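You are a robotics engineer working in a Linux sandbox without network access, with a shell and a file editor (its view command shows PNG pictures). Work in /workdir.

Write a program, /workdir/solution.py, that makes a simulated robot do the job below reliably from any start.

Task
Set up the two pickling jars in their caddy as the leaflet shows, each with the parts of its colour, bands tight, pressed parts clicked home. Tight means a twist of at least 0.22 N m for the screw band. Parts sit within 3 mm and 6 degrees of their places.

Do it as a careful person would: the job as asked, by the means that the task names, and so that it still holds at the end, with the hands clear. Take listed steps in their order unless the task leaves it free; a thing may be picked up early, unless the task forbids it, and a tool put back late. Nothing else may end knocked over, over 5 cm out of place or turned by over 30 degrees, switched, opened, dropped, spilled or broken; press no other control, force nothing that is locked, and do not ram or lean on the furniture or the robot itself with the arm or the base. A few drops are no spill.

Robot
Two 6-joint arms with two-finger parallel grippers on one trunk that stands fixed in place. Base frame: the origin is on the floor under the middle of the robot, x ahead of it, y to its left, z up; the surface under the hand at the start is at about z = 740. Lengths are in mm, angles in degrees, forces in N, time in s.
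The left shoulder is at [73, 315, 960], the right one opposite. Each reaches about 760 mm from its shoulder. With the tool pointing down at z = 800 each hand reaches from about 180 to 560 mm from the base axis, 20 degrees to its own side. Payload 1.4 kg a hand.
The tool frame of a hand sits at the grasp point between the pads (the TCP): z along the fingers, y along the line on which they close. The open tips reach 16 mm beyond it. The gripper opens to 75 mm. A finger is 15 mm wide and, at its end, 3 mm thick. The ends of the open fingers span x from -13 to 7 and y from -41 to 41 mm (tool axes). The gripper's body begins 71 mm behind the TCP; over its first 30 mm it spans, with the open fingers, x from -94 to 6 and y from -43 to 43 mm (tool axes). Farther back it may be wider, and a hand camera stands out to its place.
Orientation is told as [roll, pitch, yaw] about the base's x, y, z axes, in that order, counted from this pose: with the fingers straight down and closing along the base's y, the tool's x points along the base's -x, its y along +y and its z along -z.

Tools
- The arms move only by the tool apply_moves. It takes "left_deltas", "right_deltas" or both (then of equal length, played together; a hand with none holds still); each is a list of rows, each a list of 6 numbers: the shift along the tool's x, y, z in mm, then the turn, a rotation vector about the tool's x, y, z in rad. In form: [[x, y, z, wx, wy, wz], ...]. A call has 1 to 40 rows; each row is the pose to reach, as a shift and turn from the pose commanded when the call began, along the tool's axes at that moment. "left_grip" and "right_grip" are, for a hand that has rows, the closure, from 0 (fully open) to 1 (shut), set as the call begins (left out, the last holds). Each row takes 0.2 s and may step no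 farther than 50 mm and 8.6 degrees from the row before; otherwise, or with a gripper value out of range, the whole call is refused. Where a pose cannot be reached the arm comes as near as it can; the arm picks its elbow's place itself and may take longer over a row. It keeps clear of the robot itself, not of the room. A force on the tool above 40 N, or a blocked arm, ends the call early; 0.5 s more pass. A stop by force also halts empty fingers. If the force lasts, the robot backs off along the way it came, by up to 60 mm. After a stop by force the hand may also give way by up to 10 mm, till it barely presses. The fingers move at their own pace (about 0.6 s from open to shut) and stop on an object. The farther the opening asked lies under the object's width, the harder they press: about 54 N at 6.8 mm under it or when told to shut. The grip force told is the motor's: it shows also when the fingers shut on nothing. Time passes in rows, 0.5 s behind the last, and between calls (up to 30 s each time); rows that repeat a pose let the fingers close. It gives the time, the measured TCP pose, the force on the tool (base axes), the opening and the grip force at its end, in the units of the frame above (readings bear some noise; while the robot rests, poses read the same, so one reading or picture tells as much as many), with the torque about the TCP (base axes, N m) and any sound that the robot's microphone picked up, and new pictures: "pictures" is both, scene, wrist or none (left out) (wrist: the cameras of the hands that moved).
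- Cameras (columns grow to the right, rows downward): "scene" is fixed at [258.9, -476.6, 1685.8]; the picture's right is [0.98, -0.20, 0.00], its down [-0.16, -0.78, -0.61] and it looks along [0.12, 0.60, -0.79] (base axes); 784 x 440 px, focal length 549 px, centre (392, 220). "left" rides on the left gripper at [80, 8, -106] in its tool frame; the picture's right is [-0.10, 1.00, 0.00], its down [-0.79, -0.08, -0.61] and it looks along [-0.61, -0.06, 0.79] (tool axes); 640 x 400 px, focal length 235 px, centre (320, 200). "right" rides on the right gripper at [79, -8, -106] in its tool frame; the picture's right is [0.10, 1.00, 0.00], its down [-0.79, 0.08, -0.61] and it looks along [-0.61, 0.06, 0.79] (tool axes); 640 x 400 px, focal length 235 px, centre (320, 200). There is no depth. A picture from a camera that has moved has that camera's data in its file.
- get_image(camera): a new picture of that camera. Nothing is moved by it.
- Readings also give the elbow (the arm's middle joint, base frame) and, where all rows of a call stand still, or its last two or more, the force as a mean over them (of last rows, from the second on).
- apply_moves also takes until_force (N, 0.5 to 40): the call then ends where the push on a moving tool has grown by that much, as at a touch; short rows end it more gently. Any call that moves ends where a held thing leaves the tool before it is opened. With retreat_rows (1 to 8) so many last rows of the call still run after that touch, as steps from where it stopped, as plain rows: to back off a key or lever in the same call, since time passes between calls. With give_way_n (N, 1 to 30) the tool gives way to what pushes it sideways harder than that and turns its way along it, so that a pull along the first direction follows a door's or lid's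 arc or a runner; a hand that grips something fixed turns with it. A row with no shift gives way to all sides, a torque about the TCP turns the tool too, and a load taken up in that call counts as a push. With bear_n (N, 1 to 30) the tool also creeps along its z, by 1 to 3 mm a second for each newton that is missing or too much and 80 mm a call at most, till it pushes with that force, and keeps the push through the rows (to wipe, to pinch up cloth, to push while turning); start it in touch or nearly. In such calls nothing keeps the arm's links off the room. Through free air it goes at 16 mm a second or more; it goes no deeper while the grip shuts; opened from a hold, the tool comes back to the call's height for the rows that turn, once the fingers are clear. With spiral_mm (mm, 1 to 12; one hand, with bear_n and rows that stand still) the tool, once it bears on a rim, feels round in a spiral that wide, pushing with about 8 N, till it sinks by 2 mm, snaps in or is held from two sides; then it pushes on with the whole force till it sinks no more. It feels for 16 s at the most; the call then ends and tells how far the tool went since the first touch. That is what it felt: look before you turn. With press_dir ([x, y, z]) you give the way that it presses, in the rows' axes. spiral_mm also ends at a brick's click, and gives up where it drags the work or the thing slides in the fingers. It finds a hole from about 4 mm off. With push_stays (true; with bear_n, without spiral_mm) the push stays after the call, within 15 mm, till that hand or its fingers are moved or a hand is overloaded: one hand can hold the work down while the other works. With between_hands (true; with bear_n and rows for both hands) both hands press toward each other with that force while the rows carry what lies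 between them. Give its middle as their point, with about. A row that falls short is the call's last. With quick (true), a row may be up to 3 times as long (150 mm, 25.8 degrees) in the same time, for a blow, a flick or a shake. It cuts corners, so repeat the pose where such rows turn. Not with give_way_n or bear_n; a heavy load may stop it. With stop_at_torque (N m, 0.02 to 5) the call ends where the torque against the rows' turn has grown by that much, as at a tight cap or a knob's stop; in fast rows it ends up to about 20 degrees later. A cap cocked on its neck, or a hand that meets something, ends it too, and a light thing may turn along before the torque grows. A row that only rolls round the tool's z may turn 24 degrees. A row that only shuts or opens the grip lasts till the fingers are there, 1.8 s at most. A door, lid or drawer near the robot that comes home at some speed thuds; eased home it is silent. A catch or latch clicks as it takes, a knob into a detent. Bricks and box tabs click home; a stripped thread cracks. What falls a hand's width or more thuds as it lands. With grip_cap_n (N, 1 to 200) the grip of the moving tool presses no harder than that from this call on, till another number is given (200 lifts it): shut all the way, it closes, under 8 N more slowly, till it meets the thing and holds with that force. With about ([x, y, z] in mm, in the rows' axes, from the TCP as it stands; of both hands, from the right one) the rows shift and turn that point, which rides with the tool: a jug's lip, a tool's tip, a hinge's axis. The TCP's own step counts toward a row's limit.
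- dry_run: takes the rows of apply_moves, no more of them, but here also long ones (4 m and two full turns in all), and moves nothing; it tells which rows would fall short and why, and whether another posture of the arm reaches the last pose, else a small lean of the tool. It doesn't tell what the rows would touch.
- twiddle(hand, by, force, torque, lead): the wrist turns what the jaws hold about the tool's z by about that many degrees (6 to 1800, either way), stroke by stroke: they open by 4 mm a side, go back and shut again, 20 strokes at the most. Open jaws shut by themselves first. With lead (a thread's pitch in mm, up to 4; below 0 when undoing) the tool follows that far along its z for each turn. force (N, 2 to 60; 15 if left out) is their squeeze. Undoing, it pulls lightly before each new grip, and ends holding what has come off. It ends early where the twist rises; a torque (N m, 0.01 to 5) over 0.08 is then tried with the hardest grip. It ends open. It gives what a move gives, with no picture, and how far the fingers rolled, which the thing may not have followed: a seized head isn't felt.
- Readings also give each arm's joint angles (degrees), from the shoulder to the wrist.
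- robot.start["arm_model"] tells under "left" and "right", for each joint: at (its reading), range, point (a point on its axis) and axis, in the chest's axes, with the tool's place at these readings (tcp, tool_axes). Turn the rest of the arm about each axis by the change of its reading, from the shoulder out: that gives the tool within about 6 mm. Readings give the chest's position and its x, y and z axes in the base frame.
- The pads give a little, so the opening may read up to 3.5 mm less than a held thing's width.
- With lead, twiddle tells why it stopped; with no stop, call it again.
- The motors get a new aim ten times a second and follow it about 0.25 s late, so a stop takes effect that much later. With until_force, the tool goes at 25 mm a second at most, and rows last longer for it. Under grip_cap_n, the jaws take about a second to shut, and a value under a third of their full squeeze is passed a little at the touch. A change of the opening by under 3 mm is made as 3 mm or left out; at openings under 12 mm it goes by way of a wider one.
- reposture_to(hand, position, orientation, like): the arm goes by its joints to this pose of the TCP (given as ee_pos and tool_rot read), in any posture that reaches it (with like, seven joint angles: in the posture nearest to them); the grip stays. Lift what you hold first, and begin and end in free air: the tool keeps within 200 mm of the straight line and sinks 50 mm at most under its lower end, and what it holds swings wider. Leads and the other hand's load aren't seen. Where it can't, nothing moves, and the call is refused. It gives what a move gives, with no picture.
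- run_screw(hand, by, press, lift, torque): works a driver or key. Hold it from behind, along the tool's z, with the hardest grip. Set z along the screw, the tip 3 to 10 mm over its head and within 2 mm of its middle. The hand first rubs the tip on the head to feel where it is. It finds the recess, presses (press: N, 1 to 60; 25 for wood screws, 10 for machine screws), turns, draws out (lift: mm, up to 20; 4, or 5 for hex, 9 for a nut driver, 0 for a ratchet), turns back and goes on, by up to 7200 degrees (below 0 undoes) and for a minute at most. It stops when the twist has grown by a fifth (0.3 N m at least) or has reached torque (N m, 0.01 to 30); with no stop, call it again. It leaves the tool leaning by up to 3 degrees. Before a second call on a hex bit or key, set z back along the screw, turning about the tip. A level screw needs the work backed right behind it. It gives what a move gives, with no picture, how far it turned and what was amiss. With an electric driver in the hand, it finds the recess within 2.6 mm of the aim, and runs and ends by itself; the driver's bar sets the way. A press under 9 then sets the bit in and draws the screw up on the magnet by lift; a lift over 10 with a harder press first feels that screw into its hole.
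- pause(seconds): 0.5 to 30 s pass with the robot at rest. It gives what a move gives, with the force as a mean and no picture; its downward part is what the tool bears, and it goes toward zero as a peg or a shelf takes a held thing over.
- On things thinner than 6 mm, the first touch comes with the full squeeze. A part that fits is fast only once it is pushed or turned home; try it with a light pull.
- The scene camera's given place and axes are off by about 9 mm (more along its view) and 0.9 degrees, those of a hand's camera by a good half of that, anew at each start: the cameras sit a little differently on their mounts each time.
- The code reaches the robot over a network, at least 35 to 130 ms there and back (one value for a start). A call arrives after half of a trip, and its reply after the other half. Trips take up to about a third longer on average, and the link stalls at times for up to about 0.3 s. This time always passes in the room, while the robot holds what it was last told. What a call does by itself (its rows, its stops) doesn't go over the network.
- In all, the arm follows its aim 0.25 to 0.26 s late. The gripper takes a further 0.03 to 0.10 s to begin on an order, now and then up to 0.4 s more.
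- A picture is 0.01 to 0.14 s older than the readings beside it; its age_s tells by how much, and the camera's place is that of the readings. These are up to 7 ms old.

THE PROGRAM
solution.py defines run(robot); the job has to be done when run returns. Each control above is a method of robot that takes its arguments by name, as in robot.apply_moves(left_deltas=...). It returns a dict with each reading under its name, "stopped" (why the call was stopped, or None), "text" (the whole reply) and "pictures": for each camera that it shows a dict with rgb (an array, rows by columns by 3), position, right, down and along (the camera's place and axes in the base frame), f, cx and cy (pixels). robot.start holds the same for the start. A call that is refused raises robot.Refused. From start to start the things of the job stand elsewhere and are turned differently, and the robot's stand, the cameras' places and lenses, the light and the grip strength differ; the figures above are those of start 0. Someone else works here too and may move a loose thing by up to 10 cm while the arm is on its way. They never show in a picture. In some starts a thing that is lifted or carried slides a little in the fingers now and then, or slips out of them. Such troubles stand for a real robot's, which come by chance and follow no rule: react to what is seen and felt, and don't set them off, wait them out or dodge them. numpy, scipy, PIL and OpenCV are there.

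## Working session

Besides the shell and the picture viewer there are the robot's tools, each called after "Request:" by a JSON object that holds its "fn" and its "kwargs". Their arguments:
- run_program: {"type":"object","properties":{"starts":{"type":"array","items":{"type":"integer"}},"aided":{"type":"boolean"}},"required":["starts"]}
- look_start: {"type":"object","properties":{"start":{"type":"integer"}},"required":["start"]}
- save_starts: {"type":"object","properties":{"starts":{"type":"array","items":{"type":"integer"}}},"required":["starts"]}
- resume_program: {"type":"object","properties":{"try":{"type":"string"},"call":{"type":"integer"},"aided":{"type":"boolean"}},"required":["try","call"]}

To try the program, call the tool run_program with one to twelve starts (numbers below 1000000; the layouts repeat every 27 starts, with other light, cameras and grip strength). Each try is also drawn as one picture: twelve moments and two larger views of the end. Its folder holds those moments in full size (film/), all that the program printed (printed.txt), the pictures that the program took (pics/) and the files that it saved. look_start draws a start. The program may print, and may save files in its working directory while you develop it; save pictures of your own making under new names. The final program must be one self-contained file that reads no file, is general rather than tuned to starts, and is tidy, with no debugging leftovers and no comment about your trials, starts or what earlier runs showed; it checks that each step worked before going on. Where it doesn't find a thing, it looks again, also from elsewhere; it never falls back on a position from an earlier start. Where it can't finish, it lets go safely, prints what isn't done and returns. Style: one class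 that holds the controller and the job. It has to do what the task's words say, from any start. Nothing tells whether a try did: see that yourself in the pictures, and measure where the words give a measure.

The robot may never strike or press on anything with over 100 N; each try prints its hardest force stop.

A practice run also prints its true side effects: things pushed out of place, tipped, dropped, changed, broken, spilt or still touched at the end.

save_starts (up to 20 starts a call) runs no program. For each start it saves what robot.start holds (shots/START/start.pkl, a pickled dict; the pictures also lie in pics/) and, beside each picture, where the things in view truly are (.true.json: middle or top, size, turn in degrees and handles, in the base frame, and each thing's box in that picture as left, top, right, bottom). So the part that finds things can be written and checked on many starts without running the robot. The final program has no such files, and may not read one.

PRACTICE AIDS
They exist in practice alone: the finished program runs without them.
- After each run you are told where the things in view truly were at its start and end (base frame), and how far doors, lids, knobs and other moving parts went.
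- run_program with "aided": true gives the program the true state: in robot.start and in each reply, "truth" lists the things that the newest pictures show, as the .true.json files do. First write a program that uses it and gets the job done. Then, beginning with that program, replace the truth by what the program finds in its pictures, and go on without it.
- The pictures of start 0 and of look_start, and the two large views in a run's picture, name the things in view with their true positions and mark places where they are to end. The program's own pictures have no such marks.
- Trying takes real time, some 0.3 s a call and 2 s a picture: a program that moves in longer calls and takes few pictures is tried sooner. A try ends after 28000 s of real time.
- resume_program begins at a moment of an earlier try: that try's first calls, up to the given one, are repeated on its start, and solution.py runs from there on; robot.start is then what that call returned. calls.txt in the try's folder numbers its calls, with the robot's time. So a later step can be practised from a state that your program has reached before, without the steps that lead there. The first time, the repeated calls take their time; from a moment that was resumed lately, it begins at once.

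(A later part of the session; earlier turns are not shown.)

```bash
cd /workdir; sed -n 1840,2247p solution.py
```

```text
                if length(self.offset(thing)[:2, 3] - aside) < 0.9:
                    break

        def sink(height, aside):
            self.glide(arm, over(height, aside), 5)
            for force in (3,) if thing.kind in LOOSE else (3, 6):
                if self.offset(thing)[2, 3] > height + 3:
                    self.bear(arm, force)
                    self.jostle(thing)
            return self.offset(thing)[2, 3] < height + 3

        before = self.pose(support)[:3, 3]
        self.travel(arm, over(part.depth + 18))
        view = self.look(arm)
        if not self.confirm(view, self.caddy) or length(self.pose(support)[:3, 3] - before) > 15:
            raise Mishap("its seat isn't where it was")
        if not self.confirm(view, thing):
            raise Mishap("it isn't seen between the fingers")
        for attempt in range(5):
            aside = 1.3 * (attempt > 1) * spin(2, 2.1 * attempt)[:2, 0]
            self.settle(arm, over(part.depth + 9), 2, 4)
            line_up(part.depth + 3.5, aside)
            rest, balls = part.rest, hand_balls(arm.opening)
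            if thing.kind == "bell":
                P = apply(inverse(thing.local), balls[:, :3])
                rest = part.depth + 4.5 - (P[:, 2] - balls[:, 3])[length(P[:, :2]) - balls[:, 3] < 25].min(initial=30)
            steps = np.linspace(max(part.depth - 8, rest), rest, 1 + int(part.depth - rest) // 10)
            if all(sink(height, aside) for height in steps):
                if part.push:
                    self.bear(arm, part.push)
                elif thing.kind in LOOSE:
                    eye = (inverse(self.pose(support)) @ self.pose(arm.camera))[:2, 3]
                    line_up(rest, -0.8 * (thing.kind == "bell") * eye / length(eye))
                return
        raise Mishap("it doesn't go in")

    def put_in_seat(self, thing, T):
        """Takes into the model that a part has settled in its seat, from the pose T above it."""
        support, seat = self.seat_of(thing)
        height = np.clip(T[2, 3], 0, PARTS["band"].rest) if thing.kind == "band" and not thing.fast else 0
        self.attach(thing, support, seat @ frame([*np.clip(T[:2, 3], -1, 1), height], spin(2, heading(T[:3, 0]))),
                    doubt((1, 1, 1.5), (1.5, 1.5, 2 * bool(thing.form.turns))), doubt((3, 3, 5), (5, 5, 0)))
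        thing.upset = False
        self.jostle(thing)

    def leave(self, arm):
        """Lets go of a part in its seat, and looks how it sits."""
        thing = arm.held
        self.put_in_seat(thing, self.offset(thing))
        self.let_go(arm, 10)
        self.withdraw(arm)
        self.confirm(self.look(arm), thing)
        thing.misses = int(not thing.seen)

    def pin(self, thing):
        """Takes into the model that a part which is home has only a little play."""
        support, seat = self.seat_of(thing)
        play = 2.0 if thing.kind in LOOSE else 0.7 if thing.kind == "jar" else 0.4
        H = np.linalg.inv(doubt((play, play, 0.3), (0.4, 0.4, 1.5 if thing.form.turns else 1e3)))
        home = seat if thing.form.turns else seat @ standing(heading(self.offset(thing)[:3, 0]))
        self.correct(support, thing, Record(A=home, H=H, b=np.zeros(6)))
        thing.loose, thing.done = doubt((1, 1, 0), (0, 0, 2)) * (thing.kind == "jar"), True

    # ------------------------------------------------------------ fastening

    def press(self, arm, thing):
        """Presses on a part, harder each time, until it clicks; a hard push wobbles, in case it binds."""
        for force in (12, 17, 22, 26, 30):
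            ways = spin(2, np.linspace(0, 2 * np.pi, 10 * (force > 22)))[:, :, 0]
            wobble = self.yielding(arm, self.chance.uniform(2, 4) * ways - force * UP, self.middle(thing))
            rise, fall = np.linspace(0.2, 1, 5), [1, 1, 0.7, min(8 / force, 0.5)]
            lead = self.yielding(arm, -force * UP, self.middle(thing))
            self.send(arm, arm.q + np.vstack([np.outer(rise, lead), wobble, np.outer(fall, lead)]))
            for _ in range(2):
                self.relax(arm)
            if thing.fast:
                break

    def poke(self, arm, thing, grasp):
        """Presses a part home with the fingertips on its top, where no grip can cock it or lever it out again."""
        tip = min(FINGER[3:5] * [1, 0, 1], key=lambda corner: grasp[2, :3] @ corner)
        touch = frame(thing.form.height * UP, grasp[:3, :3]) @ frame(-tip)
        self.send(arm, [arm.command] * 2, 13)
        self.travel(arm, raised(self.pose(thing) @ touch, 25))
        self.sight(arm, thing)
        self.settle(arm, raised(self.pose(thing) @ touch, 5), 1.0, 2)
        self.sight(arm, thing)
        self.settle(arm, raised(self.pose(thing) @ touch, 1), 1.0, 1.5)
        self.press(arm, thing)
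        self.jostle(thing)
        self.withdraw(arm)

    def swing(self, arm, band, tool, sense):
        """The postures of a tool's turn about a band's axis, as far as the way is clear and the elbow stays bent."""
        support, seat = self.seat_of(band)
        axis = self.pose(support) @ seat
        q = self.joints_to(arm, axis @ standing(sense * np.radians(np.arange(2.5, 101, 2.5))) @ inverse(axis) @ tool)
        gap = self.clearance(arm, q, hand_balls(OPEN), [band], ancestors(support))
        spare = np.min([joint_margin(arm.geometry, q) - 0.08, q[:, 2] - arm.geometry.limits[2, 0] - 0.35,
                        (gap - 6) / 200, 0.8 - abs(q[:, 4]), 1.8 - abs(q[:, 5])], axis=0)
        return q[np.logical_and.accumulate((spare > 0) | (np.diff(spare, append=-9) > 0.001) & (gap > 2))]

    def grip_anew(self, arm, band):
        """Lets go of the band and takes it farther back, leaning the fingers so that the next stroke is long."""
        def grasp(pitch):
            tool = inverse(self.pose(band)) @ self.pose(arm)
            return hand_pose(pad_height(band, pitch) * UP, heading(tool[:3, 1]) - np.pi / 2, pitch)

        support, seat = self.seat_of(band)
        pitches = np.radians(np.clip(lean(inverse(band.local)) + np.array([0, -6, 6, -12]), -56, 20))
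        height = np.clip(self.offset(band)[2, 3], 0, PARTS["band"].rest)
        self.attach(band, support, seat @ frame(height * UP), doubt((0.4, 0.4, 1.5), (1, 1, 0)), doubt((2, 2, 3), 2))
        self.jostle(band)
        self.let_go(arm, OPEN)
        backs, onwards = ([self.swing(arm, band, self.pose(band) @ grasp(pitch), sense) for pitch in pitches] for sense in (1, -1))
        strokes = np.array([min(len(back) + len(onward), 32) for back, onward in zip(backs, onwards)])
        best = (strokes - 1.5 * np.arange(len(pitches))).argmax()
        if strokes[best] < 8:
            raise Mishap("there is no room to turn it")
        self.follow(arm, [arm.q, *backs[best][::-4][::-1]], 20)
        self.sight(arm, band)
        self.close_on(arm, band, grasp(pitches[best]))

    def tight(self, arm):
        """Twists the held band with a bounded torque, and tells whether it stands up to that."""
        self.grip(arm, 0)
        for turn in range(10):
            goal = self.pushing(arm, 3, -(TIGHT + 0.23) / max(self.pose(arm)[2, 2] ** 2, 0.7))
            self.send(arm, [(arm.command + goal) / 2, goal, goal, goal])
            twist = arm.moment[2]
            if twist > TIGHT or turn > 2 and twist < 0.15:
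                break
        self.relax(arm)
        return twist > TIGHT

    def tighten(self, arm):
        """Screws the held band down, stroke by stroke."""
        band = arm.held
        band.threaded = True
        for _ in range(20):
            q = self.swing(arm, band, self.pose(arm), -1)
            if len(q) > 2:
                lead = self.pushing(arm, 3) - arm.q + FRICTION * np.clip(np.diff(q, axis=0, prepend=[arm.q]) / 0.004, -1, 1)
                self.send(arm, np.linspace(arm.command, arm.q + lead[0], 3)[1:])
                if self.send(arm, q + lead, stop_at_torque=0.15)["stopped"] or arm.moment[2] > 0.15:
                    band.fast = self.tight(arm)
                    if band.fast:
                        return
                    continue
                self.relax(arm)
            self.grip_anew(arm, band)
        raise Mishap("it doesn't get tight")

    # ------------------------------------------------------------ the steps

    def peek(self, arm, x, y, z, yaw, pitch):
        """A picture from a pose that is given for the left arm and mirrored for the right one."""
        self.travel(arm, hand_pose((x, y * arm.outward, z), np.radians(yaw) * arm.outward, np.radians(pitch)))
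        return self.snap(arm)

    def survey(self):
        """Looks over the table with both hands and builds the model."""
        views = []
        for arm in self.arms:
            self.park(arm)
            views.append(self.snap(arm))
        for shift in (0, 45):
            views += [self.peek(arm, x, y + shift, z + shift / 2, *rest) for arm in self.arms for x, y, z, *rest in INNER_VIEWS]
            self.map_table(views)
            self.return_to_present()
            for arm in self.arms[::-1]:
                end = (arm.outward * MAP[self.on_table(MAP) > 0][:, 1]).max() if len(self.table_edges) else 0
                views += [self.peek(arm, x, np.clip(end - 130, 300, y) - shift, *rest) for x, y, *rest in OUTER_VIEWS]
            self.make_sense(views)
            self.return_to_present()
            if self.caddy.known:
                return self.seek(self.caddy)

    def search(self, thing, everywhere):
        """Looks for a missing thing where it was last, and then, if asked, all over the table."""
        cells = MAP[16:57:20, 10::22].reshape(-1, 3) + self.chance.uniform(-50, 50, 3) * [1, 1, 0]
        cells = sorted(cells[self.on_table(cells) > -40], key=lambda cell: -cell[1] * self.active.outward)
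        last = [thing.local[:3, 3]] * 3 if thing.local[2, 3] else []
        eyes = []
        for point in last + cells * (everywhere or not last):
            if not thing.known:
                self.inspect(point, eyes, lambda eye: (eye[2] - TABLE) / 200)
        thing.sought = True

    def find_label(self, jar):
        """Looks at a jar's doubtful faces until it is clear which one bears the label."""
        def appeal(eye):
            way = apply(inverse(self.pose(jar)), eye[None])[0] - LABEL[2] * UP
            facing = spin(2, np.arange(4) * np.pi / 2) @ [0, -1, 0] @ way / length(way)
            return 3 * (ramp(facing, 0.25, 0.55) * ramp(jar.faces, -1.5, 0)).sum()

        eyes = []
        for _ in range(6):
            if not self.face_label(jar) and jar.known:
                self.inspect(self.pose(jar)[:3, 3] + LABEL[2] * UP, eyes, appeal)
        self.face_label(jar)

    def find_mouth(self, cup):
        """Looks at the ends of a fallen bell or cap, and turns it round in the model if the one dark within is its top."""
        def facing(eye):
            way = eye - self.middle(cup)
            return way @ self.pose(cup)[:3, 2] / length(way)

        outer, inner = (solid.r[0] for solid in cup.form.solids)
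        rings = spin(2, np.arange(24) * np.pi / 12)[:, :, 0] * [[[(outer + inner) / 2 - 0.2]], [[inner - 3]]]
        eyes, mouth = [], np.zeros(3)
        for _ in range(4):
            if length(mouth) < 0.9 and cup.known:
                view = self.inspect(self.middle(cup), eyes, lambda eye: 6 * ramp(abs(facing(eye)), 0.3, 0.9))
                end = facing(self.pose(view.arm.camera)[:3, 3])
                P = apply(self.relative(view.arm.camera, cup)[0], rings + (end > 0) * cup.form.height * UP)
                rim, within = np.log(sample(view.rgb, project(view, P)).mean(-1) + 4).mean(1)
                weight = bool(cup.seen) * ramp(abs(end), 0.3, 0.5) * np.sign(end)
                mouth += weight * np.clip((rim - within - 0.2) / 0.15, -1, 1) * self.pose(cup)[:3, 2]
        if cup.known and mouth @ self.pose(cup)[:3, 2] > 0:
            self.put_on_table(cup, cup.local @ frame(cup.form.height * UP, spin(1, np.pi)), 2, 4)

    def identify(self, thing):
        """Finds out from two close pictures how a fallen part lies."""
        eyes = []
        views = [self.inspect(self.middle(thing), eyes) for _ in range(2)]
        poses = frame([*self.middle(thing)[:2], self.level(self.middle(thing))]) @ stances(thing.kind, True)
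        scores = np.zeros(len(poses))
        for view in views:
            self.recall(view)
            for i, pose in enumerate(poses):
                self.put_on_table(thing, pose, 3, 8)
                A, rates = self.relative(view.arm.camera, thing)
                fitted = fit(view, thing.form, thing.shade, A, A, rates @ self.covariance @ rates.T,
                             lambda points, A: self.visible(view, thing, points, A))
                scores[i] += fitted.merit if fitted else 0
        self.put_on_table(thing, poses[scores.argmax()], 3, 8)
        for view in views:
            self.recall(view)
            self.observe(view, thing)
        self.return_to_present()
        if thing.kind in ("bell", "cap"):
            self.find_mouth(thing)
        thing.upset = not thing.known or abs(tilt(thing.local) - PARTS[thing.kind].tilts[0]) > 3

    def seek(self, thing):
        """Makes sure of the places of the caddy and of a part, and looks briefly for whatever else is missing."""
        needed = [self.caddy] + ancestors(thing)
        for other in (self.caddy, thing):
            eyes = []
            for _ in range(3):
                if other.known and other.misses and other.parent not in self.arms:
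                    self.confirm(self.inspect(self.middle(other), eyes), other)
        for lost in self.missing():
            if lost in needed or not lost.sought:
                self.search(lost, lost in needed)
        if thing.known and thing.upset and thing.parent is None:
            self.identify(thing)
        if thing.kind == "jar" and thing.parent not in self.arms:
            self.find_label(thing)
        if thing.upset and not thing.known and thing.snags < 3 and (thing.kind in ("jar", "tamper") or self.seat_of(thing)[0].done):
            self.put_in_seat(thing, frame(10 * UP))
            thing.misses, thing.snags = 1, thing.snags + 1
            raise Mishap("it may have fallen into its seat")
        if not thing.known or not self.caddy.known:
            self.suspect_fall(thing)
            raise DeadEnd("it can't be found")

    def advance(self, thing, away=False):
        """Takes a part one leg further on its way, and fastens it once it is in its seat.

        A push fit that has come loose under another is pressed by way of that one.
        """
        part = PARTS[thing.kind]
        if thing.fast:
            return self.leave(thing.parent) if thing.parent in self.arms else self.pin(thing)
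        for other in self.things:
            if other.parent is thing and other.kind in CLICKING and thing.kind in CLICKING:
                return self.advance(other)
        self.seek(thing)
        arm, seated = thing.parent, self.seated(thing)
        if arm not in self.arms:
            if seated and thing.kind not in FASTENED:
                return self.pin(thing)
            leg, rise = self.plan(thing, away), part.depth - part.rest + 15 if thing.parent else 35
            if not leg.reached and thing.parent is None:
                return self.drag(thing)
            if np.isinf(leg.cost) and thing.parent and not seated:
                self.lose(thing)
                raise Mishap("it can't lie as it seems to")
            if np.isinf(leg.cost):
                raise DeadEnd("there is no way to take it there")
            arm = leg.arm
            if seated and thing.kind in FLAT_TOPPED and thing.snags < 3:
                thing.snags += 1
                return self.poke(arm, thing, leg.grasp)
            self.pick(arm, thing, leg.grasp)
            if not seated:
                self.lift(arm, rise)
        if not seated:
            if thing.kind == "jar":
                self.face_label(thing)
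            leg = self.plan(thing, away or thing.snags > 1)
            if np.isinf(leg.cost):
                return self.put_back(arm)
            if leg.spot is not None:
                return self.set_down(arm, leg.spot, leg.tool)
            self.insert(arm, leg.tool)
        if thing.kind in FASTENED and not thing.fast and abs(lean(self.pose(arm))) < 63:
            if thing.kind == "band":
                self.tighten(arm)
            elif seated or thing.kind not in FLAT_TOPPED:
                self.grip(arm, 0, 45)
                self.press(arm, thing)
        if thing.kind in FASTENED and not self.seated(thing):
            raise Mishap("it doesn't go home")
        self.leave(arm)

    def recover(self):
        """After a mishap: finds out what the hand holds, leaves it if it stands firm, and takes the hand clear."""
        arm, thing = self.active, self.active.held
        arm.load = arm.load * bool(thing)
        self.relax(arm)
        if thing:
            thing.snags += 1
            self.grip(arm, 0, PARTS[thing.kind].squeeze)
            gone, T = arm.opening < thing.width - 9, self.offset(thing)
            if self.seated(thing) or gone and length(T[:2, 3]) < 15 and tilt(T) < 15:
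                self.leave(arm)
                if gone and thing.misses and not (thing.fast or thing.threaded):
                    self.lose(thing)
            elif gone:
                self.lose(thing)
                self.let_go(arm, 10)
                if thing is self.tamper and length(thing.local[:2, 3] - self.holder.local[:2, 3]) < 20:
                    self.stand_tamper()
                    thing.misses = 1
        elif arm.shut:
            self.grip(arm, min(arm.opening + 10, OPEN))
        self.withdraw(arm)

    def persist(self, label, action, finished, attempts):
        """Repeats an action until it is finished, and recovers from each mishap on the way."""
        self.shyness = 0
        for arm in self.arms:
            arm.shunned = []
        for _ in range(attempts):
            if finished():
                break
            try:
                action()
            except DeadEnd as mishap:
                print(f"{label}: {mishap}")
                break
            except (Mishap, self.robot.Refused) as mishap:
                print(f"{label}: {mishap}")
                self.active.shunned.append(self.active.goal)
                for _ in range(3):
                    with suppress(Mishap, self.robot.Refused):
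                        self.recover()
                        break

    def put_away(self, thing):
        leg = self.plan(thing, away=True)
        if np.isinf(leg.cost) or thing.snags > 3:
            return self.put_back(thing.parent)
        self.set_down(thing.parent, leg.spot, leg.tool)

    def handle(self, thing, early=False):
        """Works on a part until it is home or, if early, until it lies within easy reach; ends with empty hands."""
        def finished():
            return not (thing.parent in self.arms or thing.known and self.barred(thing)) if early else thing.done

        self.persist(title(thing), lambda: self.advance(thing, early), finished, 6 if early else 16)
        self.persist(title(thing), lambda: self.put_away(thing), lambda: thing.parent not in self.arms, 4)

    def steps(self):
        """The parts in the leaflet's order, step by step, those of the farther jar first."""
        pockets = {colour: apply(self.pose(self.caddy), np.array([[x, 0, 0]]))[0] for colour, x in POCKETS.items()}
        for kind in STACK:
            pair = [thing for thing in self.things if thing.kind == kind]
            if kind in PLAIN:
                pair.sort(key=lambda thing: thing.local[1, 3])
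                for thing, colour in zip(pair, sorted(COLOURS, key=lambda colour: pockets[colour][1])):
                    thing.jar = colour
            yield sorted(pair, key=lambda thing: -pockets[thing.jar][0])
        yield [self.tamper]

    def work(self):
        self.persist("survey", self.survey, lambda: self.caddy.known, 3)
        steps = list(self.steps()) if self.caddy.known else []
        self.order = sum(steps, [])
        for thing in self.order[:1:-1]:
            self.handle(thing, early=True)
        for due in accumulate(steps):
            for thing in due * 2:
                if not any(arm.held for arm in self.arms):
                    self.handle(thing)
            if not all(thing.done for thing in due):
                break
        for arm in self.arms:
            self.persist("withdrawing", lambda: self.park(arm), lambda: not arm.out, 4)
        left = [title(thing) for thing in self.things if thing.kind in PARTS and not thing.done]
        print("Not done: " + ", ".join(left) if left else "Both jars are set up.")


def run(robot):
    Pickler(robot).work()
```

```bash
cd /workdir/runs; ls | tail -30; for s in 137 138 139 140 141 142 143 144 199 160 153 146; do echo -n "$s: "; ls -d *start$s 2>/dev/null | tr '\n' ' '; echo; done; for d in 054_*; do echo "== $d"; cat $d/printed.txt; tail -1 $d/calls.txt | cut -c1-150; done
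```

```text
048_start124
048_start145
049_start115
050_start125
050_start127
050_start128
050_start129
050_start130
050_start131
050_start132
050_start133
050_start134
050_start135
050_start136
050_start172
051_start172
052_start134
053_start127
054_start137
054_start138
054_start139
054_start140
054_start141
054_start142
054_start143
054_start144
054_start146
054_start153
054_start160
054_start199
137: 054_start137 
138: 054_start138 
139: 054_start139 
140: 054_start140 
141: 054_start141 
142: 054_start142 
143: 054_start143 
144: 054_start144 
199: 054_start199 
160: 054_start160 
153: 054_start153 
146: 054_start146 
== 054_start137
orange jar: it isn't seen where it was
Both jars are set up.
921 1450.0 s apply_moves
== 054_start138
Both jars are set up.
991 1591.2 s apply_moves
== 054_start139
purple grommet: things stand otherwise than planned
purple grommet: stopped in row 5 (left hand): the held thing left the tool; the commanded pose is now the measured one
purple grommet: stopped in row 8 (left hand): the held thing left the tool; the commanded pose is now the measured one
Both jars are set up.
844 1409.3 s apply_moves
== 054_start140
Both jars are set up.
774 1286.0 s apply_moves
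== 054_start141
orange jar: things stand otherwise than planned
Both jars are set up.
922 1527.5 s apply_moves
== 054_start142
purple airlock: stopped in row 13 (left hand): the arm was blocked; the commanded pose is now the measured one
Both jars are set up.
869 1422.3 s apply_moves
== 054_start143
orange grommet: things stand otherwise than planned
orange grommet: it doesn't go home
Both jars are set up.
833 1335.4 s apply_moves
== 054_start144
purple jar: things stand otherwise than planned
Both jars are set up.
784 1355.7 s apply_moves
== 054_start146
purple grommet: stopped in row 5 (right hand): the held thing left the tool; the commanded pose is now the measured one
Both jars are set up.
857 1450.6 s apply_moves
== 054_start153
purple grommet: it doesn't go home
purple grommet: it doesn't go home
Both jars are set up.
925 1434.6 s apply_moves
== 054_start160
orange airlock: stopped in row 5 (left hand): the arm was blocked; the commanded pose is now the measured one
Both jars are set up.
973 1641.8 s apply_moves
== 054_start199
orange weight: the arm can't get there
orange weight: the arm can't get there
purple grommet: stopped in row 36 (left hand): the held thing left the tool; the commanded pose is now the measured one
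purple grommet: what looks like it is out of reach
purple grommet: what looks like it is out of reach
Not done: purple grommet, purple airlock, orange airlock, orange bell, purple bell, purple cap, orange cap, tamper
537 985.5 s apply_moves
```

```bash
cd /workdir; ls dev; cat build.sh; ls runs/054_start142 runs/054_start142/pics | head -30
```

```text
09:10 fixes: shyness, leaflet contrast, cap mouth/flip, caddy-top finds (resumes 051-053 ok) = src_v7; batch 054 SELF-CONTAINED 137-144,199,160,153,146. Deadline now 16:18
A.txt
B.txt
__pycache__
all.txt
arm1.py
arm2.py
arm3.py
arm4.py
ba.pkl
ba.py
bells.py
cache.py
cal1.py
close.py
crop.py
e1.py
e2.py
e40.py
e41.py
ed.py
ends.py
ex.py
exp1.py
exp2.py
fa.py
fing.py
geo.json
id1.py
id2.py
id3.py
id4.py
job.py
job_new.py
job_v6.py
k2.py
keep.py
keep2.py
kin.py
lab.py
labels.pkl
lag.py
leaf.py
leaf2.py
log.txt
o0.txt
o27.txt
old.txt
part_aa
part_ab
poses_005_start0.pkl
poses_005_start27.pkl
presses.py
reg.py
show.py
sim.py
slid.py
sum.sh
sv.py
svall.py
t1.py
t10.py
t11.py
t12.py
t126.py
t126b.py
t13.py
t14.py
t145.py
t145b.py
t145c.py
t15.py
t16.py
t17.py
t18.py
t19.py
t2.py
t20.py
t21.py
t22.py
t23.py
t24.py
t25.py
t26.py
t27.py
t28.py
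t3.py
t30.py
t31.py
t32.py
t33.py
t4.py
t5.py
t6.py
t7.py
t8.py
t9.py
t_cd.py
t_cm.py
t_dbg.py
t_dbg2.py
t_dr.py
t_dr2.py
t_f.py
t_jar.py
t_jar2.py
t_jar3.py
t_label.py
t_label2.py
t_lf.py
t_lf2.py
t_lf3.py
t_pre.py
t_rt.py
t_shade.py
t_survey.py
t_tr.py
t_tr2.py
t_w.py
t_w2.py
tb.py
tb2.py
tb3.py
vis.py
why.py
wrapper.py
zoom.py
#!/bin/sh
cat /workdir/src/[a-z]_*.py > /workdir/dev/job.py
runs/054_start142:
calls.txt
film
film.png
pics
printed.txt
solution.py

runs/054_start142/pics:
000_left.json
000_left.png
000_right.json
000_right.png
000_scene.json
000_scene.png
004_left.json
004_left.png
007_right.json
007_right.png
010_left.json
010_left.png
012_left.json
012_left.png
015_left.json
015_left.png
017_left.json
017_left.png
021_right.json
021_right.png
024_right.json
```

```bash
cd /workdir/runs; for d in 03[6-9]_* 04*_* 05*_*; do f=$d/printed.txt; [ -f $f ] && grep -h "left the tool" $f | sed "s/^/$d  /" | cut -c1-110; done | awk '{print}' | head -80; echo; ls -d 03[6-9]_* 04*_* 05*_* | wc -l
```

```text
036_start66  orange jar: stopped in row 5 (right hand): the held thing left the tool; the commanded pose is no
036_start66  tamper: stopped in row 18 (right hand): the held thing left the tool; the commanded pose is now t
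036_start77  purple grommet: stopped in row 9 (right hand): the held thing left the tool; the commanded pose i
039_start82  purple grommet: stopped in row 5 (right hand): the held thing left the tool; the commanded pose i
039_start86  orange jar: stopped in row 5 (right hand): the held thing left the tool; the commanded pose is no
039_start87  orange bell: stopped in row 15 (right hand): the held thing left the tool; the commanded pose is 
039_start90  purple airlock: stopped in row 7 (left hand): the held thing left the tool; the commanded pose is
041_start102  purple grommet: stopped in row 20 (right hand): the held thing left the tool; the commanded pose
043_start106  orange jar: stopped in row 5 (right hand): the held thing left the tool; the commanded pose is n
043_start109  purple grommet: stopped in row 5 (right hand): the held thing left the tool; the commanded pose 
043_start109  purple bell: stopped in row 12 (left hand): the held thing left the tool; the commanded pose is 
043_start109  purple bell: stopped in row 6 (right hand): the held thing left the tool; the commanded pose is 
048_start120  orange airlock: stopped in row 6 (left hand): the held thing left the tool; the commanded pose i
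048_start120  orange cap: stopped in row 10 (right hand): the held thing left the tool; the commanded pose is 
048_start124  orange jar: stopped in row 5 (right hand): the held thing left the tool; the commanded pose is n
048_start124  purple cap: stopped in row 16 (left hand): the held thing left the tool; the commanded pose is n
050_start127  orange cap: stopped in row 9 (right hand): the held thing left the tool; the commanded pose is n
050_start131  orange bell: stopped in row 5 (right hand): the held thing left the tool; the commanded pose is 
050_start134  orange grommet: stopped in row 15 (right hand): the held thing left the tool; the commanded pose
050_start135  purple jar: stopped in row 15 (left hand): the held thing left the tool; the commanded pose is n
054_start139  purple grommet: stopped in row 5 (left hand): the held thing left the tool; the commanded pose i
054_start139  purple grommet: stopped in row 8 (left hand): the held thing left the tool; the commanded pose i
054_start146  purple grommet: stopped in row 5 (right hand): the held thing left the tool; the commanded pose 
054_start199  purple grommet: stopped in row 36 (left hand): the held thing left the tool; the commanded pose 

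92
```

View /workdir/runs/054_start199/film.png

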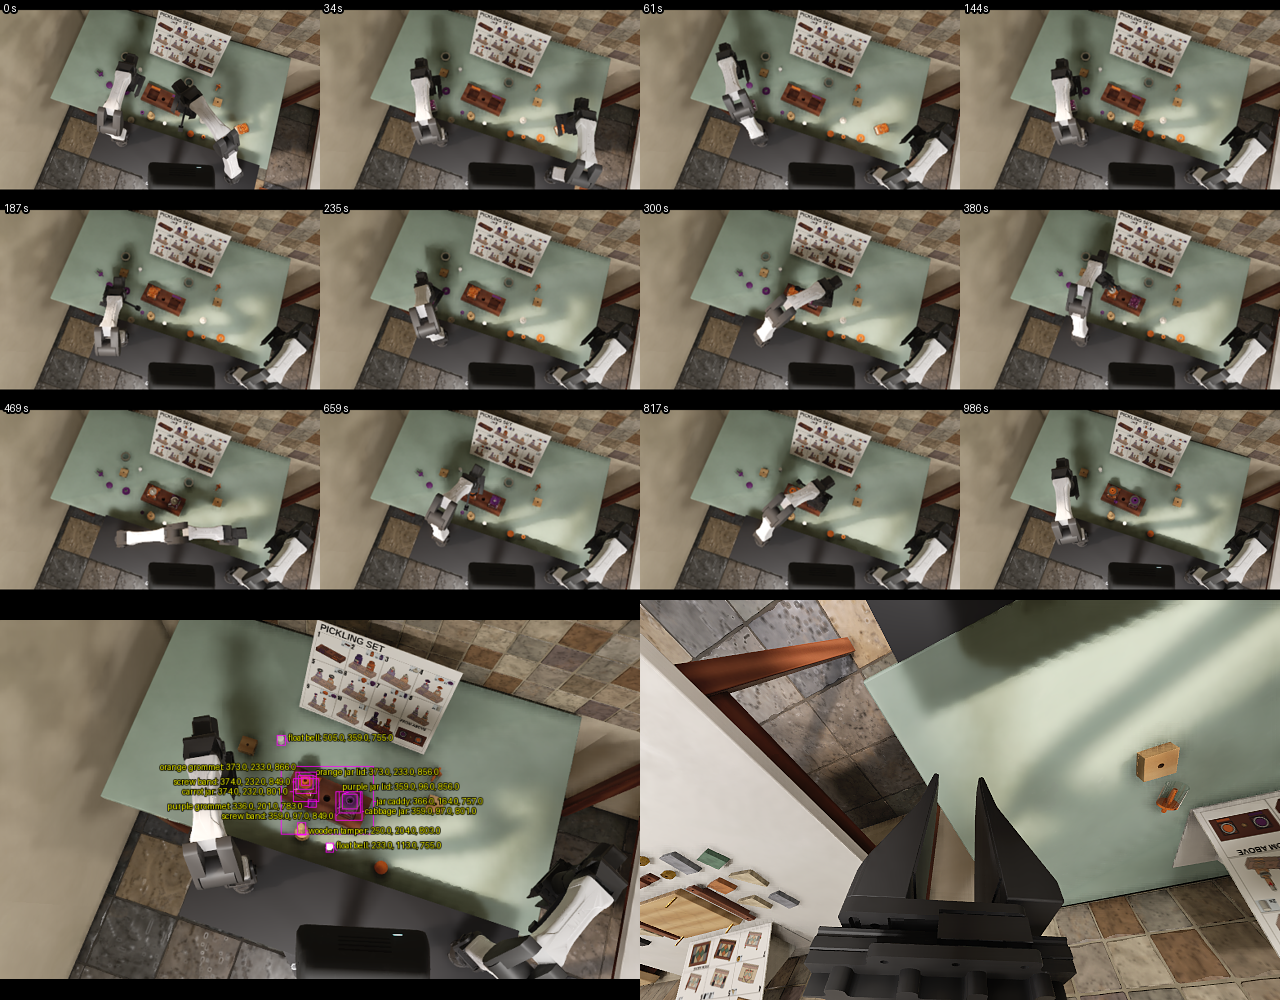

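```bash
cd /workdir/dev; cat lab.py; echo ------; cat t_cd.py; echo ------; cat wrapper.py; echo -----; cat ed.py; sed -n 606,620p ../solution.py; ls ../runs/050_start172 | head -50 | tr '\n' ' '; ls ../runs/051_start172 | grep state | tr '\n' ' '
```

```text
"""Development wrapper: logs, keeps pictures with overlays, pickles the state for resume_program."""
import os
os.environ['OMP_NUM_THREADS']=os.environ['OPENBLAS_NUM_THREADS']='1'
import sys, pickle, time, traceback, zlib
sys.path.insert(0,'/workdir/dev')
from show import *
class Counter:
    def __init__(s,robot,n=0): s.r=robot; s.n=n; s.start=robot.start; s.Refused=robot.Refused; s.last=None; s.t=0
    def __getattr__(s,name):
        f=getattr(s.r,name)
        def g(**kw):
            s.n+=1; rep=f(**kw); s.last=rep; s.t=rep.get("t",s.t)
            extra=[l for l in rep['text'].split('\n') if not l.startswith(('t:','left_','right_','chest','left joints','right joints','stops so far'))]
            if extra and name!='get_image': log(f'   [{s.n}]',' | '.join(extra)[:300])
            return rep
        return g
def log(*a):
    with open('log.txt','a') as f: print(*a,file=f)
def name(t): return f"{(t.jar or '')[:1]}.{t.kind}"
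def off(c,t):
    T=c.offset(t); return f"{T[:3,3].round(1)} tilt {np.degrees(np.arccos(min(T[2,2],1))):.1f}"
def traced(fn):
    def g(s,*a,**k):
        n=s.robot.n; r=getattr(Pickler,fn)(s,*a,**k); arm=s.active
        if fn!='settle' or s.verbose>1: log(f'  {fn} [{n}-{s.robot.n}]',*[x for x in a if isinstance(x,(int,float))],'off '+off(s,arm.held) if arm.held and length(s.offset(arm.held)[:3,3])<70 else '','F',arm.force.round(1),'Mz',arm.moment[2],'w',arm.opening,*([r] if isinstance(r,(bool,np.bool_)) else []))
        return r
    return g
class Lab(Pickler):
    verbose=1; only_early=False
    def state(s):
        r=s.robot; s.robot=None; s.calls=r.n; F=[t.form for t in s.things]
        for t in s.things: t.form=None
        b=pickle.dumps(s); s.robot=r
        for t,f in zip(s.things,F): t.form=f
        return b
    def save(s,tag): open(f'state_{s.robot.n}.pkl','wb').write(s.state()); log(f'== {tag} at call {s.robot.n} t {s.robot.t} real {time.time()%1e5:.0f}')
    @staticmethod
    def thaw(b):
        s=pickle.loads(b)
        for t in s.things: t.form=SHAPES[t.kind]
        for a in s.arms: a.fingers.form=SHAPES['fingers']
        if not hasattr(s,"chance"): s.chance=np.random.default_rng(0)
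        if not hasattr(s,"order"): s.order=[]
        if not hasattr(s,"shyness"): s.shyness=0
        for t in s.things:
            for k,v in dict(threaded=False,clearest=0,upset=False,snags=0,righting=False,width=PARTS[t.kind].width if t.kind in PARTS else 0).items(): t.__dict__.setdefault(k,v)
        for a in s.arms:
            a.geometry.limits[2,0]=np.radians(-71)
            for k,v in dict(taken_at=None,shut=False,goal=np.zeros(6),shunned=[],astray=False).items(): a.__dict__.setdefault(k,v)
        return s
    @staticmethod
    def load(run,n,robot):
        s=Lab.thaw(open(glob.glob(f'/workdir/runs/{run}/state_{n}.pkl')[0],'rb').read()); s.robot=Counter(robot,s.calls); return s
    def new_view(s,arm,picture):
        if s.robot is not None and hasattr(s.robot,'n'):
            pic=dict(picture); pic['rgb']=cv2.imencode('.png',pic['rgb'])[1]
            pickle.dump((zlib.compress(s.state(),1),arm.side,pic),open(f'look_{s.robot.n}.pkl','wb'))
        return super().new_view(arm,picture)
    def look(s,arm):
        was=[t.known for t in s.things]; v=super().look(arm); n=s.robot.n
        tcp=s.pose(arm)[:3,3]; near=[t for t in s.things if t.seen is False or t.seen and length(apply(s.pose(t),t.form.middle[None])[0]-tcp)<90]
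        log(f'   look {n}:',*[f"{name(t)}{'' if t.seen else '!'}({t.fitted.count},{t.fitted.coloured:.2f},{t.fitted.support:.2f})" for t in near if t.fitted], *(['off',off(s,arm.held)] if arm.held and length(s.offset(arm.held)[:3,3])<70 else []),
            *[f"{'FOUND' if t.known else 'LOST'} {name(t)} {s.pose(t)[:3,3].round()}" for t,w in zip(s.things,was) if t.known!=w])
        return v
    def glide(s,arm,goal,*a,**k):
        rep=super().glide(arm,goal,*a,**k); T=s.pose(arm)
        if s.verbose>1: log(f'    glide {s.robot.n} miss',T[:3,3]-goal[:3,3],np.degrees(length(pose_to_step(inverse(T)@goal)[3:])).round(1),'F',arm.force)
        return rep
    def plan(s,thing,away=False):
        t=time.process_time(); leg=super().plan(thing,away); T=s.pose(thing)@leg.grasp
        f=lambda T:f"{T[:3,3].round()} yaw {np.degrees(heading(T[:3,1]))-90:.0f} lean {np.degrees(np.arctan2(T[2,0],-T[2,2])):.0f}"
        if not getattr(s,'quiet',0): log(f' plan {name(thing)} {leg.arm.side} cost {leg.cost:.1f} {f(T) if not leg.arm.held else "held"} -> {"RELAY" if leg.spot is not None else "seat"} {f(leg.tool)} ({time.process_time()-t:.1f}s)')
        return leg
    def plan_drag(s,thing):
        b=super().plan_drag(thing)
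        if np.isfinite(b.cost): T=s.pose(thing)@b.touch; log(' drag',name(thing),s.middle(thing).round(),b.arm.side,b.cost.round(1),b.shift.round(),'z',T[:3,2],'x',T[:3,0])
        return b
    def survey(s):
        if s.caddy.known: return
        super().survey(); log('survey missing',[name(t) for t in s.missing()],'table',s.table_edges[:,2],*[f'{name(t)}{s.pose(t)[:2,3].round()}' for t in s.things],[t.faces.round(1) for t in s.things[:2]])
    def handle(s,thing,early=False):
        if not (early and any(t.done for t in s.things)) and (early or not s.only_early): super().handle(thing,early)
    def barred(s,thing):
        q=getattr(s,'quiet',0); s.quiet=True; r=super().barred(thing); s.quiet=q
        if r: log('BARRED',name(thing))
        return r
    def identify(s,thing):
        super().identify(thing); log(f'IDENTIFIED [{s.robot.n}]',name(thing),s.middle(thing).round(),'tilt',tilt(thing.local).round(),'yaw',np.degrees(heading(thing.local[:3,2])).round())
    def steps(s):
        if s.order: return [s.order[i:i+2] for i in range(0,len(s.order),2)]
        return super().steps()
    def advance(s,thing,away=False):
        s.save(name(thing))
        try: return super().advance(thing,away)
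        except Mishap as e: log(f'MISHAP [{s.robot.n}] {name(thing)}: {e}',[f.name for f in traceback.extract_tb(e.__traceback__)][2:]); raise
    def pin(s,thing): log(f' DONE {name(thing)} {off(s,thing)}',thing.faces.round(1) if thing.kind=='jar' else ''); super().pin(thing)
    def inspect(s,point,*a): log('  inspect',point.round()); return super().inspect(point,*a)
    def get(s,kind,jar=None): return next(t for t in s.things if t.kind==kind and t.jar==jar)
    def work(s):
        super().work(); s.save('end'); log('cpu',time.process_time())
    for fn in ('bear','press','poke','tight','tighten','leave','close_on','insert','set_down','recover',"settle","drag","grip_anew","put_back"): locals()[fn]=traced(fn)
def replay(run,n):
    b,side,pic=pickle.load(open(glob.glob(f'/workdir/runs/{run}/look_{n}.pkl')[0],'rb')); c=Lab.thaw(zlib.decompress(b)); pic['rgb']=cv2.imdecode(pic['rgb'],1)
    arm=c.arms[SIDES.index(side)]; v=c.new_view(arm,pic); return c,arm,v
------
from lab import *
for n in (555,557):
    c,arm,v=replay('050_start134',n); t=c.get('grommet','orange'); c.lose(t); c.observe_all(v); t0=time.time(); c.follow_changes(v); c.quiet=True
    print(n,t.known,c.middle(t),tilt(t.local),time.time()-t0)
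    if t.known:
        leg=c.plan(t); T=c.pose(t)@leg.grasp
        print(leg.arm.side,leg.reached,round(leg.cost,1),'grasp z',T[:3,2],'y',T[:3,1],T[:3,3].round(),'spot tilt',None if leg.spot is None else tilt(leg.spot),'z',leg.tool[:3,2],leg.tool[:3,3].round(),round(time.time()-t0))
        b=Pickler.plan_drag(c,t); print('drag',b.cost)
------
import sys; sys.path.insert(0,'/workdir/dev')
from lab import *
Lab.verbose=2
def run(robot): Lab(Counter(robot)).work()
-----
def sub(f,a,b,n=1):
    s=open(f'/workdir/src/{f}.py').read(); assert s.count(a)>=1,(f,a); assert n==0 or s.count(a)==n,(f,a,s.count(a)); open(f'/workdir/src/{f}.py','w').write(s.replace(a,b))
def between(f,a,b,new):
    s=open(f'/workdir/src/{f}.py').read(); i=s.index(a); j=s.index(b,i+1) if b else len(s); open(f'/workdir/src/{f}.py','w').write(s[:i]+new+s[j:])

PAD = np.array([-1.0, 0.0, 9.0])
TIP = np.array([-1.0, 0.0, 16.0])
HOOK = np.array([-5.0, 0.0, 13.0])
OPEN = 75.0
# Balls that fill the hand, as x, y, z and radius; a finger's y is counted from the face of its pad.
FINGER_BALLS = np.array([
    [4, 1.5, 14, 2], [3, 2.5, 7, 3], [2, 3.5, -2, 4], [1, 4.5, -12, 5], [-2, 8, -27, 8], [-6, 11, -44, 12],
    [-7, 13, -62, 14], [-6, 1.5, 13, 2], [-10, 2, 6, 2.5], [-17, 2.5, -2, 3], [-25, 3, -11, 3.5], [-33, 4, -20, 4],
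    [-44, 5, -32, 5], [-58, 5, -45, 6], [-75, 5, -55, 7], [-88, 4, -62, 6], [-25, 8, -40, 9], [-35, 10, -60, 12],
    [-58, 8, -62, 9]])
BODY_BALLS = np.array([[x, y, -86, 18] for x in (-10, -44, -78) for y in (-29, 0, 29)] + [
    [-44, 0, -122, 38], [-44, 0, -166, 42], [87, 0, -115, 25], [55, 0, -135, 18], [20, 0, -140, 18]])
ARM_RADII = np.array([45, 40, 40])

calls.txt film.png log.txt look_10.pkl look_100.pkl look_105.pkl look_108.pkl look_115.pkl look_118.pkl look_12.pkl look_121.pkl look_130.pkl look_132.pkl look_135.pkl look_137.pkl look_14.pkl look_143.pkl look_145.pkl look_151.pkl look_160.pkl look_17.pkl look_178.pkl look_186.pkl look_19.pkl look_194.pkl look_21.pkl look_227.pkl look_23.pkl look_25.pkl look_260.pkl look_27.pkl look_273.pkl look_275.pkl look_280.pkl look_282.pkl look_288.pkl look_292.pkl look_299.pkl look_3.pkl look_30.pkl look_303.pkl look_313.pkl look_32.pkl look_321.pkl look_329.pkl look_338.pkl look_36.pkl look_371.pkl look_38.pkl look_404.pkl state_160.pkl state_166.pkl state_171.pkl state_222.pkl 
```

```bash
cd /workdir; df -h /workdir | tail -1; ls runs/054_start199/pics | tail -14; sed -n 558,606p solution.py
```

```text
/dev/vda        252G   17G   65G  21% /
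569_left.json
569_left.png
571_left.json
571_left.png
573_left.json
573_left.png
576_left.json
576_left.png
580_left.json
580_left.png
582_left.json
582_left.png
585_left.json
585_left.png
def on_plane(view, camera, uv, height):
    way = (uv - view.centre) / view.f @ camera[:3, :2].T + camera[:3, 2]
    return camera[:3, 3] + way * (height - camera[2, 3]) / np.minimum(way[..., 2:], -1e-3)


def sightings(view, camera, form, colour, stances, ignored, level=TABLE):
    """Poses on the table, or on the caddy's top, at which a shape, in one of its stances, covers a patch of its colour."""
    ground, least = ("ground", 127) if level == TABLE else ("brown", 220)
    patches = np.uint8((tint(view, colour) > least) & ~ignored)
    count, labels, boxes, centres = cv2.connectedComponentsWithStats(patches)
    found = []
    for label in range(1, count):
        left, top, width, height, area = boxes[label]
        height_of_middle = level + apply(stances[0], form.middle[None])[0, 2]
        spot = on_plane(view, camera, centres[label], height_of_middle)
        size = 2 * form.bound * view.f / max(apply(inverse(camera), spot[None])[0, 2], 20)
        if area < 25 or length(spot - camera[:3, 3]) > 750 or not 0.3 * size < np.hypot(width, height) < 2.4 * size:
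            continue
        corner = np.maximum([left, top] - np.int32(size / 2), 0)
        window = np.s_[corner[1]:top + height + int(size / 2), corner[0]:left + width + int(size / 2)]
        part = Record(f=view.f, centre=view.centre - corner, mask=ignored[window])
        patch, tried = labels[window] == label, []
        if tint(view, ground)[window][grown(patch, 5) & ~grown(patch, 2)].mean() < 60:
            continue
        for stance in stances:
            place = spot * [1, 1, 0] + level * UP
            for _ in range(3):
                pose = frame(place) @ stance
                whole = silhouette(part, form.tinted, inverse(camera) @ pose) > 0
                cover = whole & ~part.mask
                if not cover.any():
                    break
                middle = np.argwhere(cover).mean(0)[::-1]
                place = place + spot - on_plane(part, camera, middle, height_of_middle)
            else:
                hit = (cover & patch).sum()
                overlap = hit / (cover.sum() + area - hit)
                framed = in_sight(view, apply(inverse(camera) @ pose, corners(form)), False)
                shown = cover.sum() / whole.sum() * framed.mean()
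                tried.append(Record(view=view, camera=camera, pose=pose, overlap=overlap, shown=shown, area=area))
        best = max(tried, key=lambda t: t.overlap, default=None)
        if best and best.overlap > 0.3 and best.shown > 0.5:
            best.pixels, best.level, best.spot = np.nonzero(labels == label), level, apply(best.pose, form.middle[None])[0]
            found.append(best)
    return found


# ---------------------------------------------------------------- the hand
```

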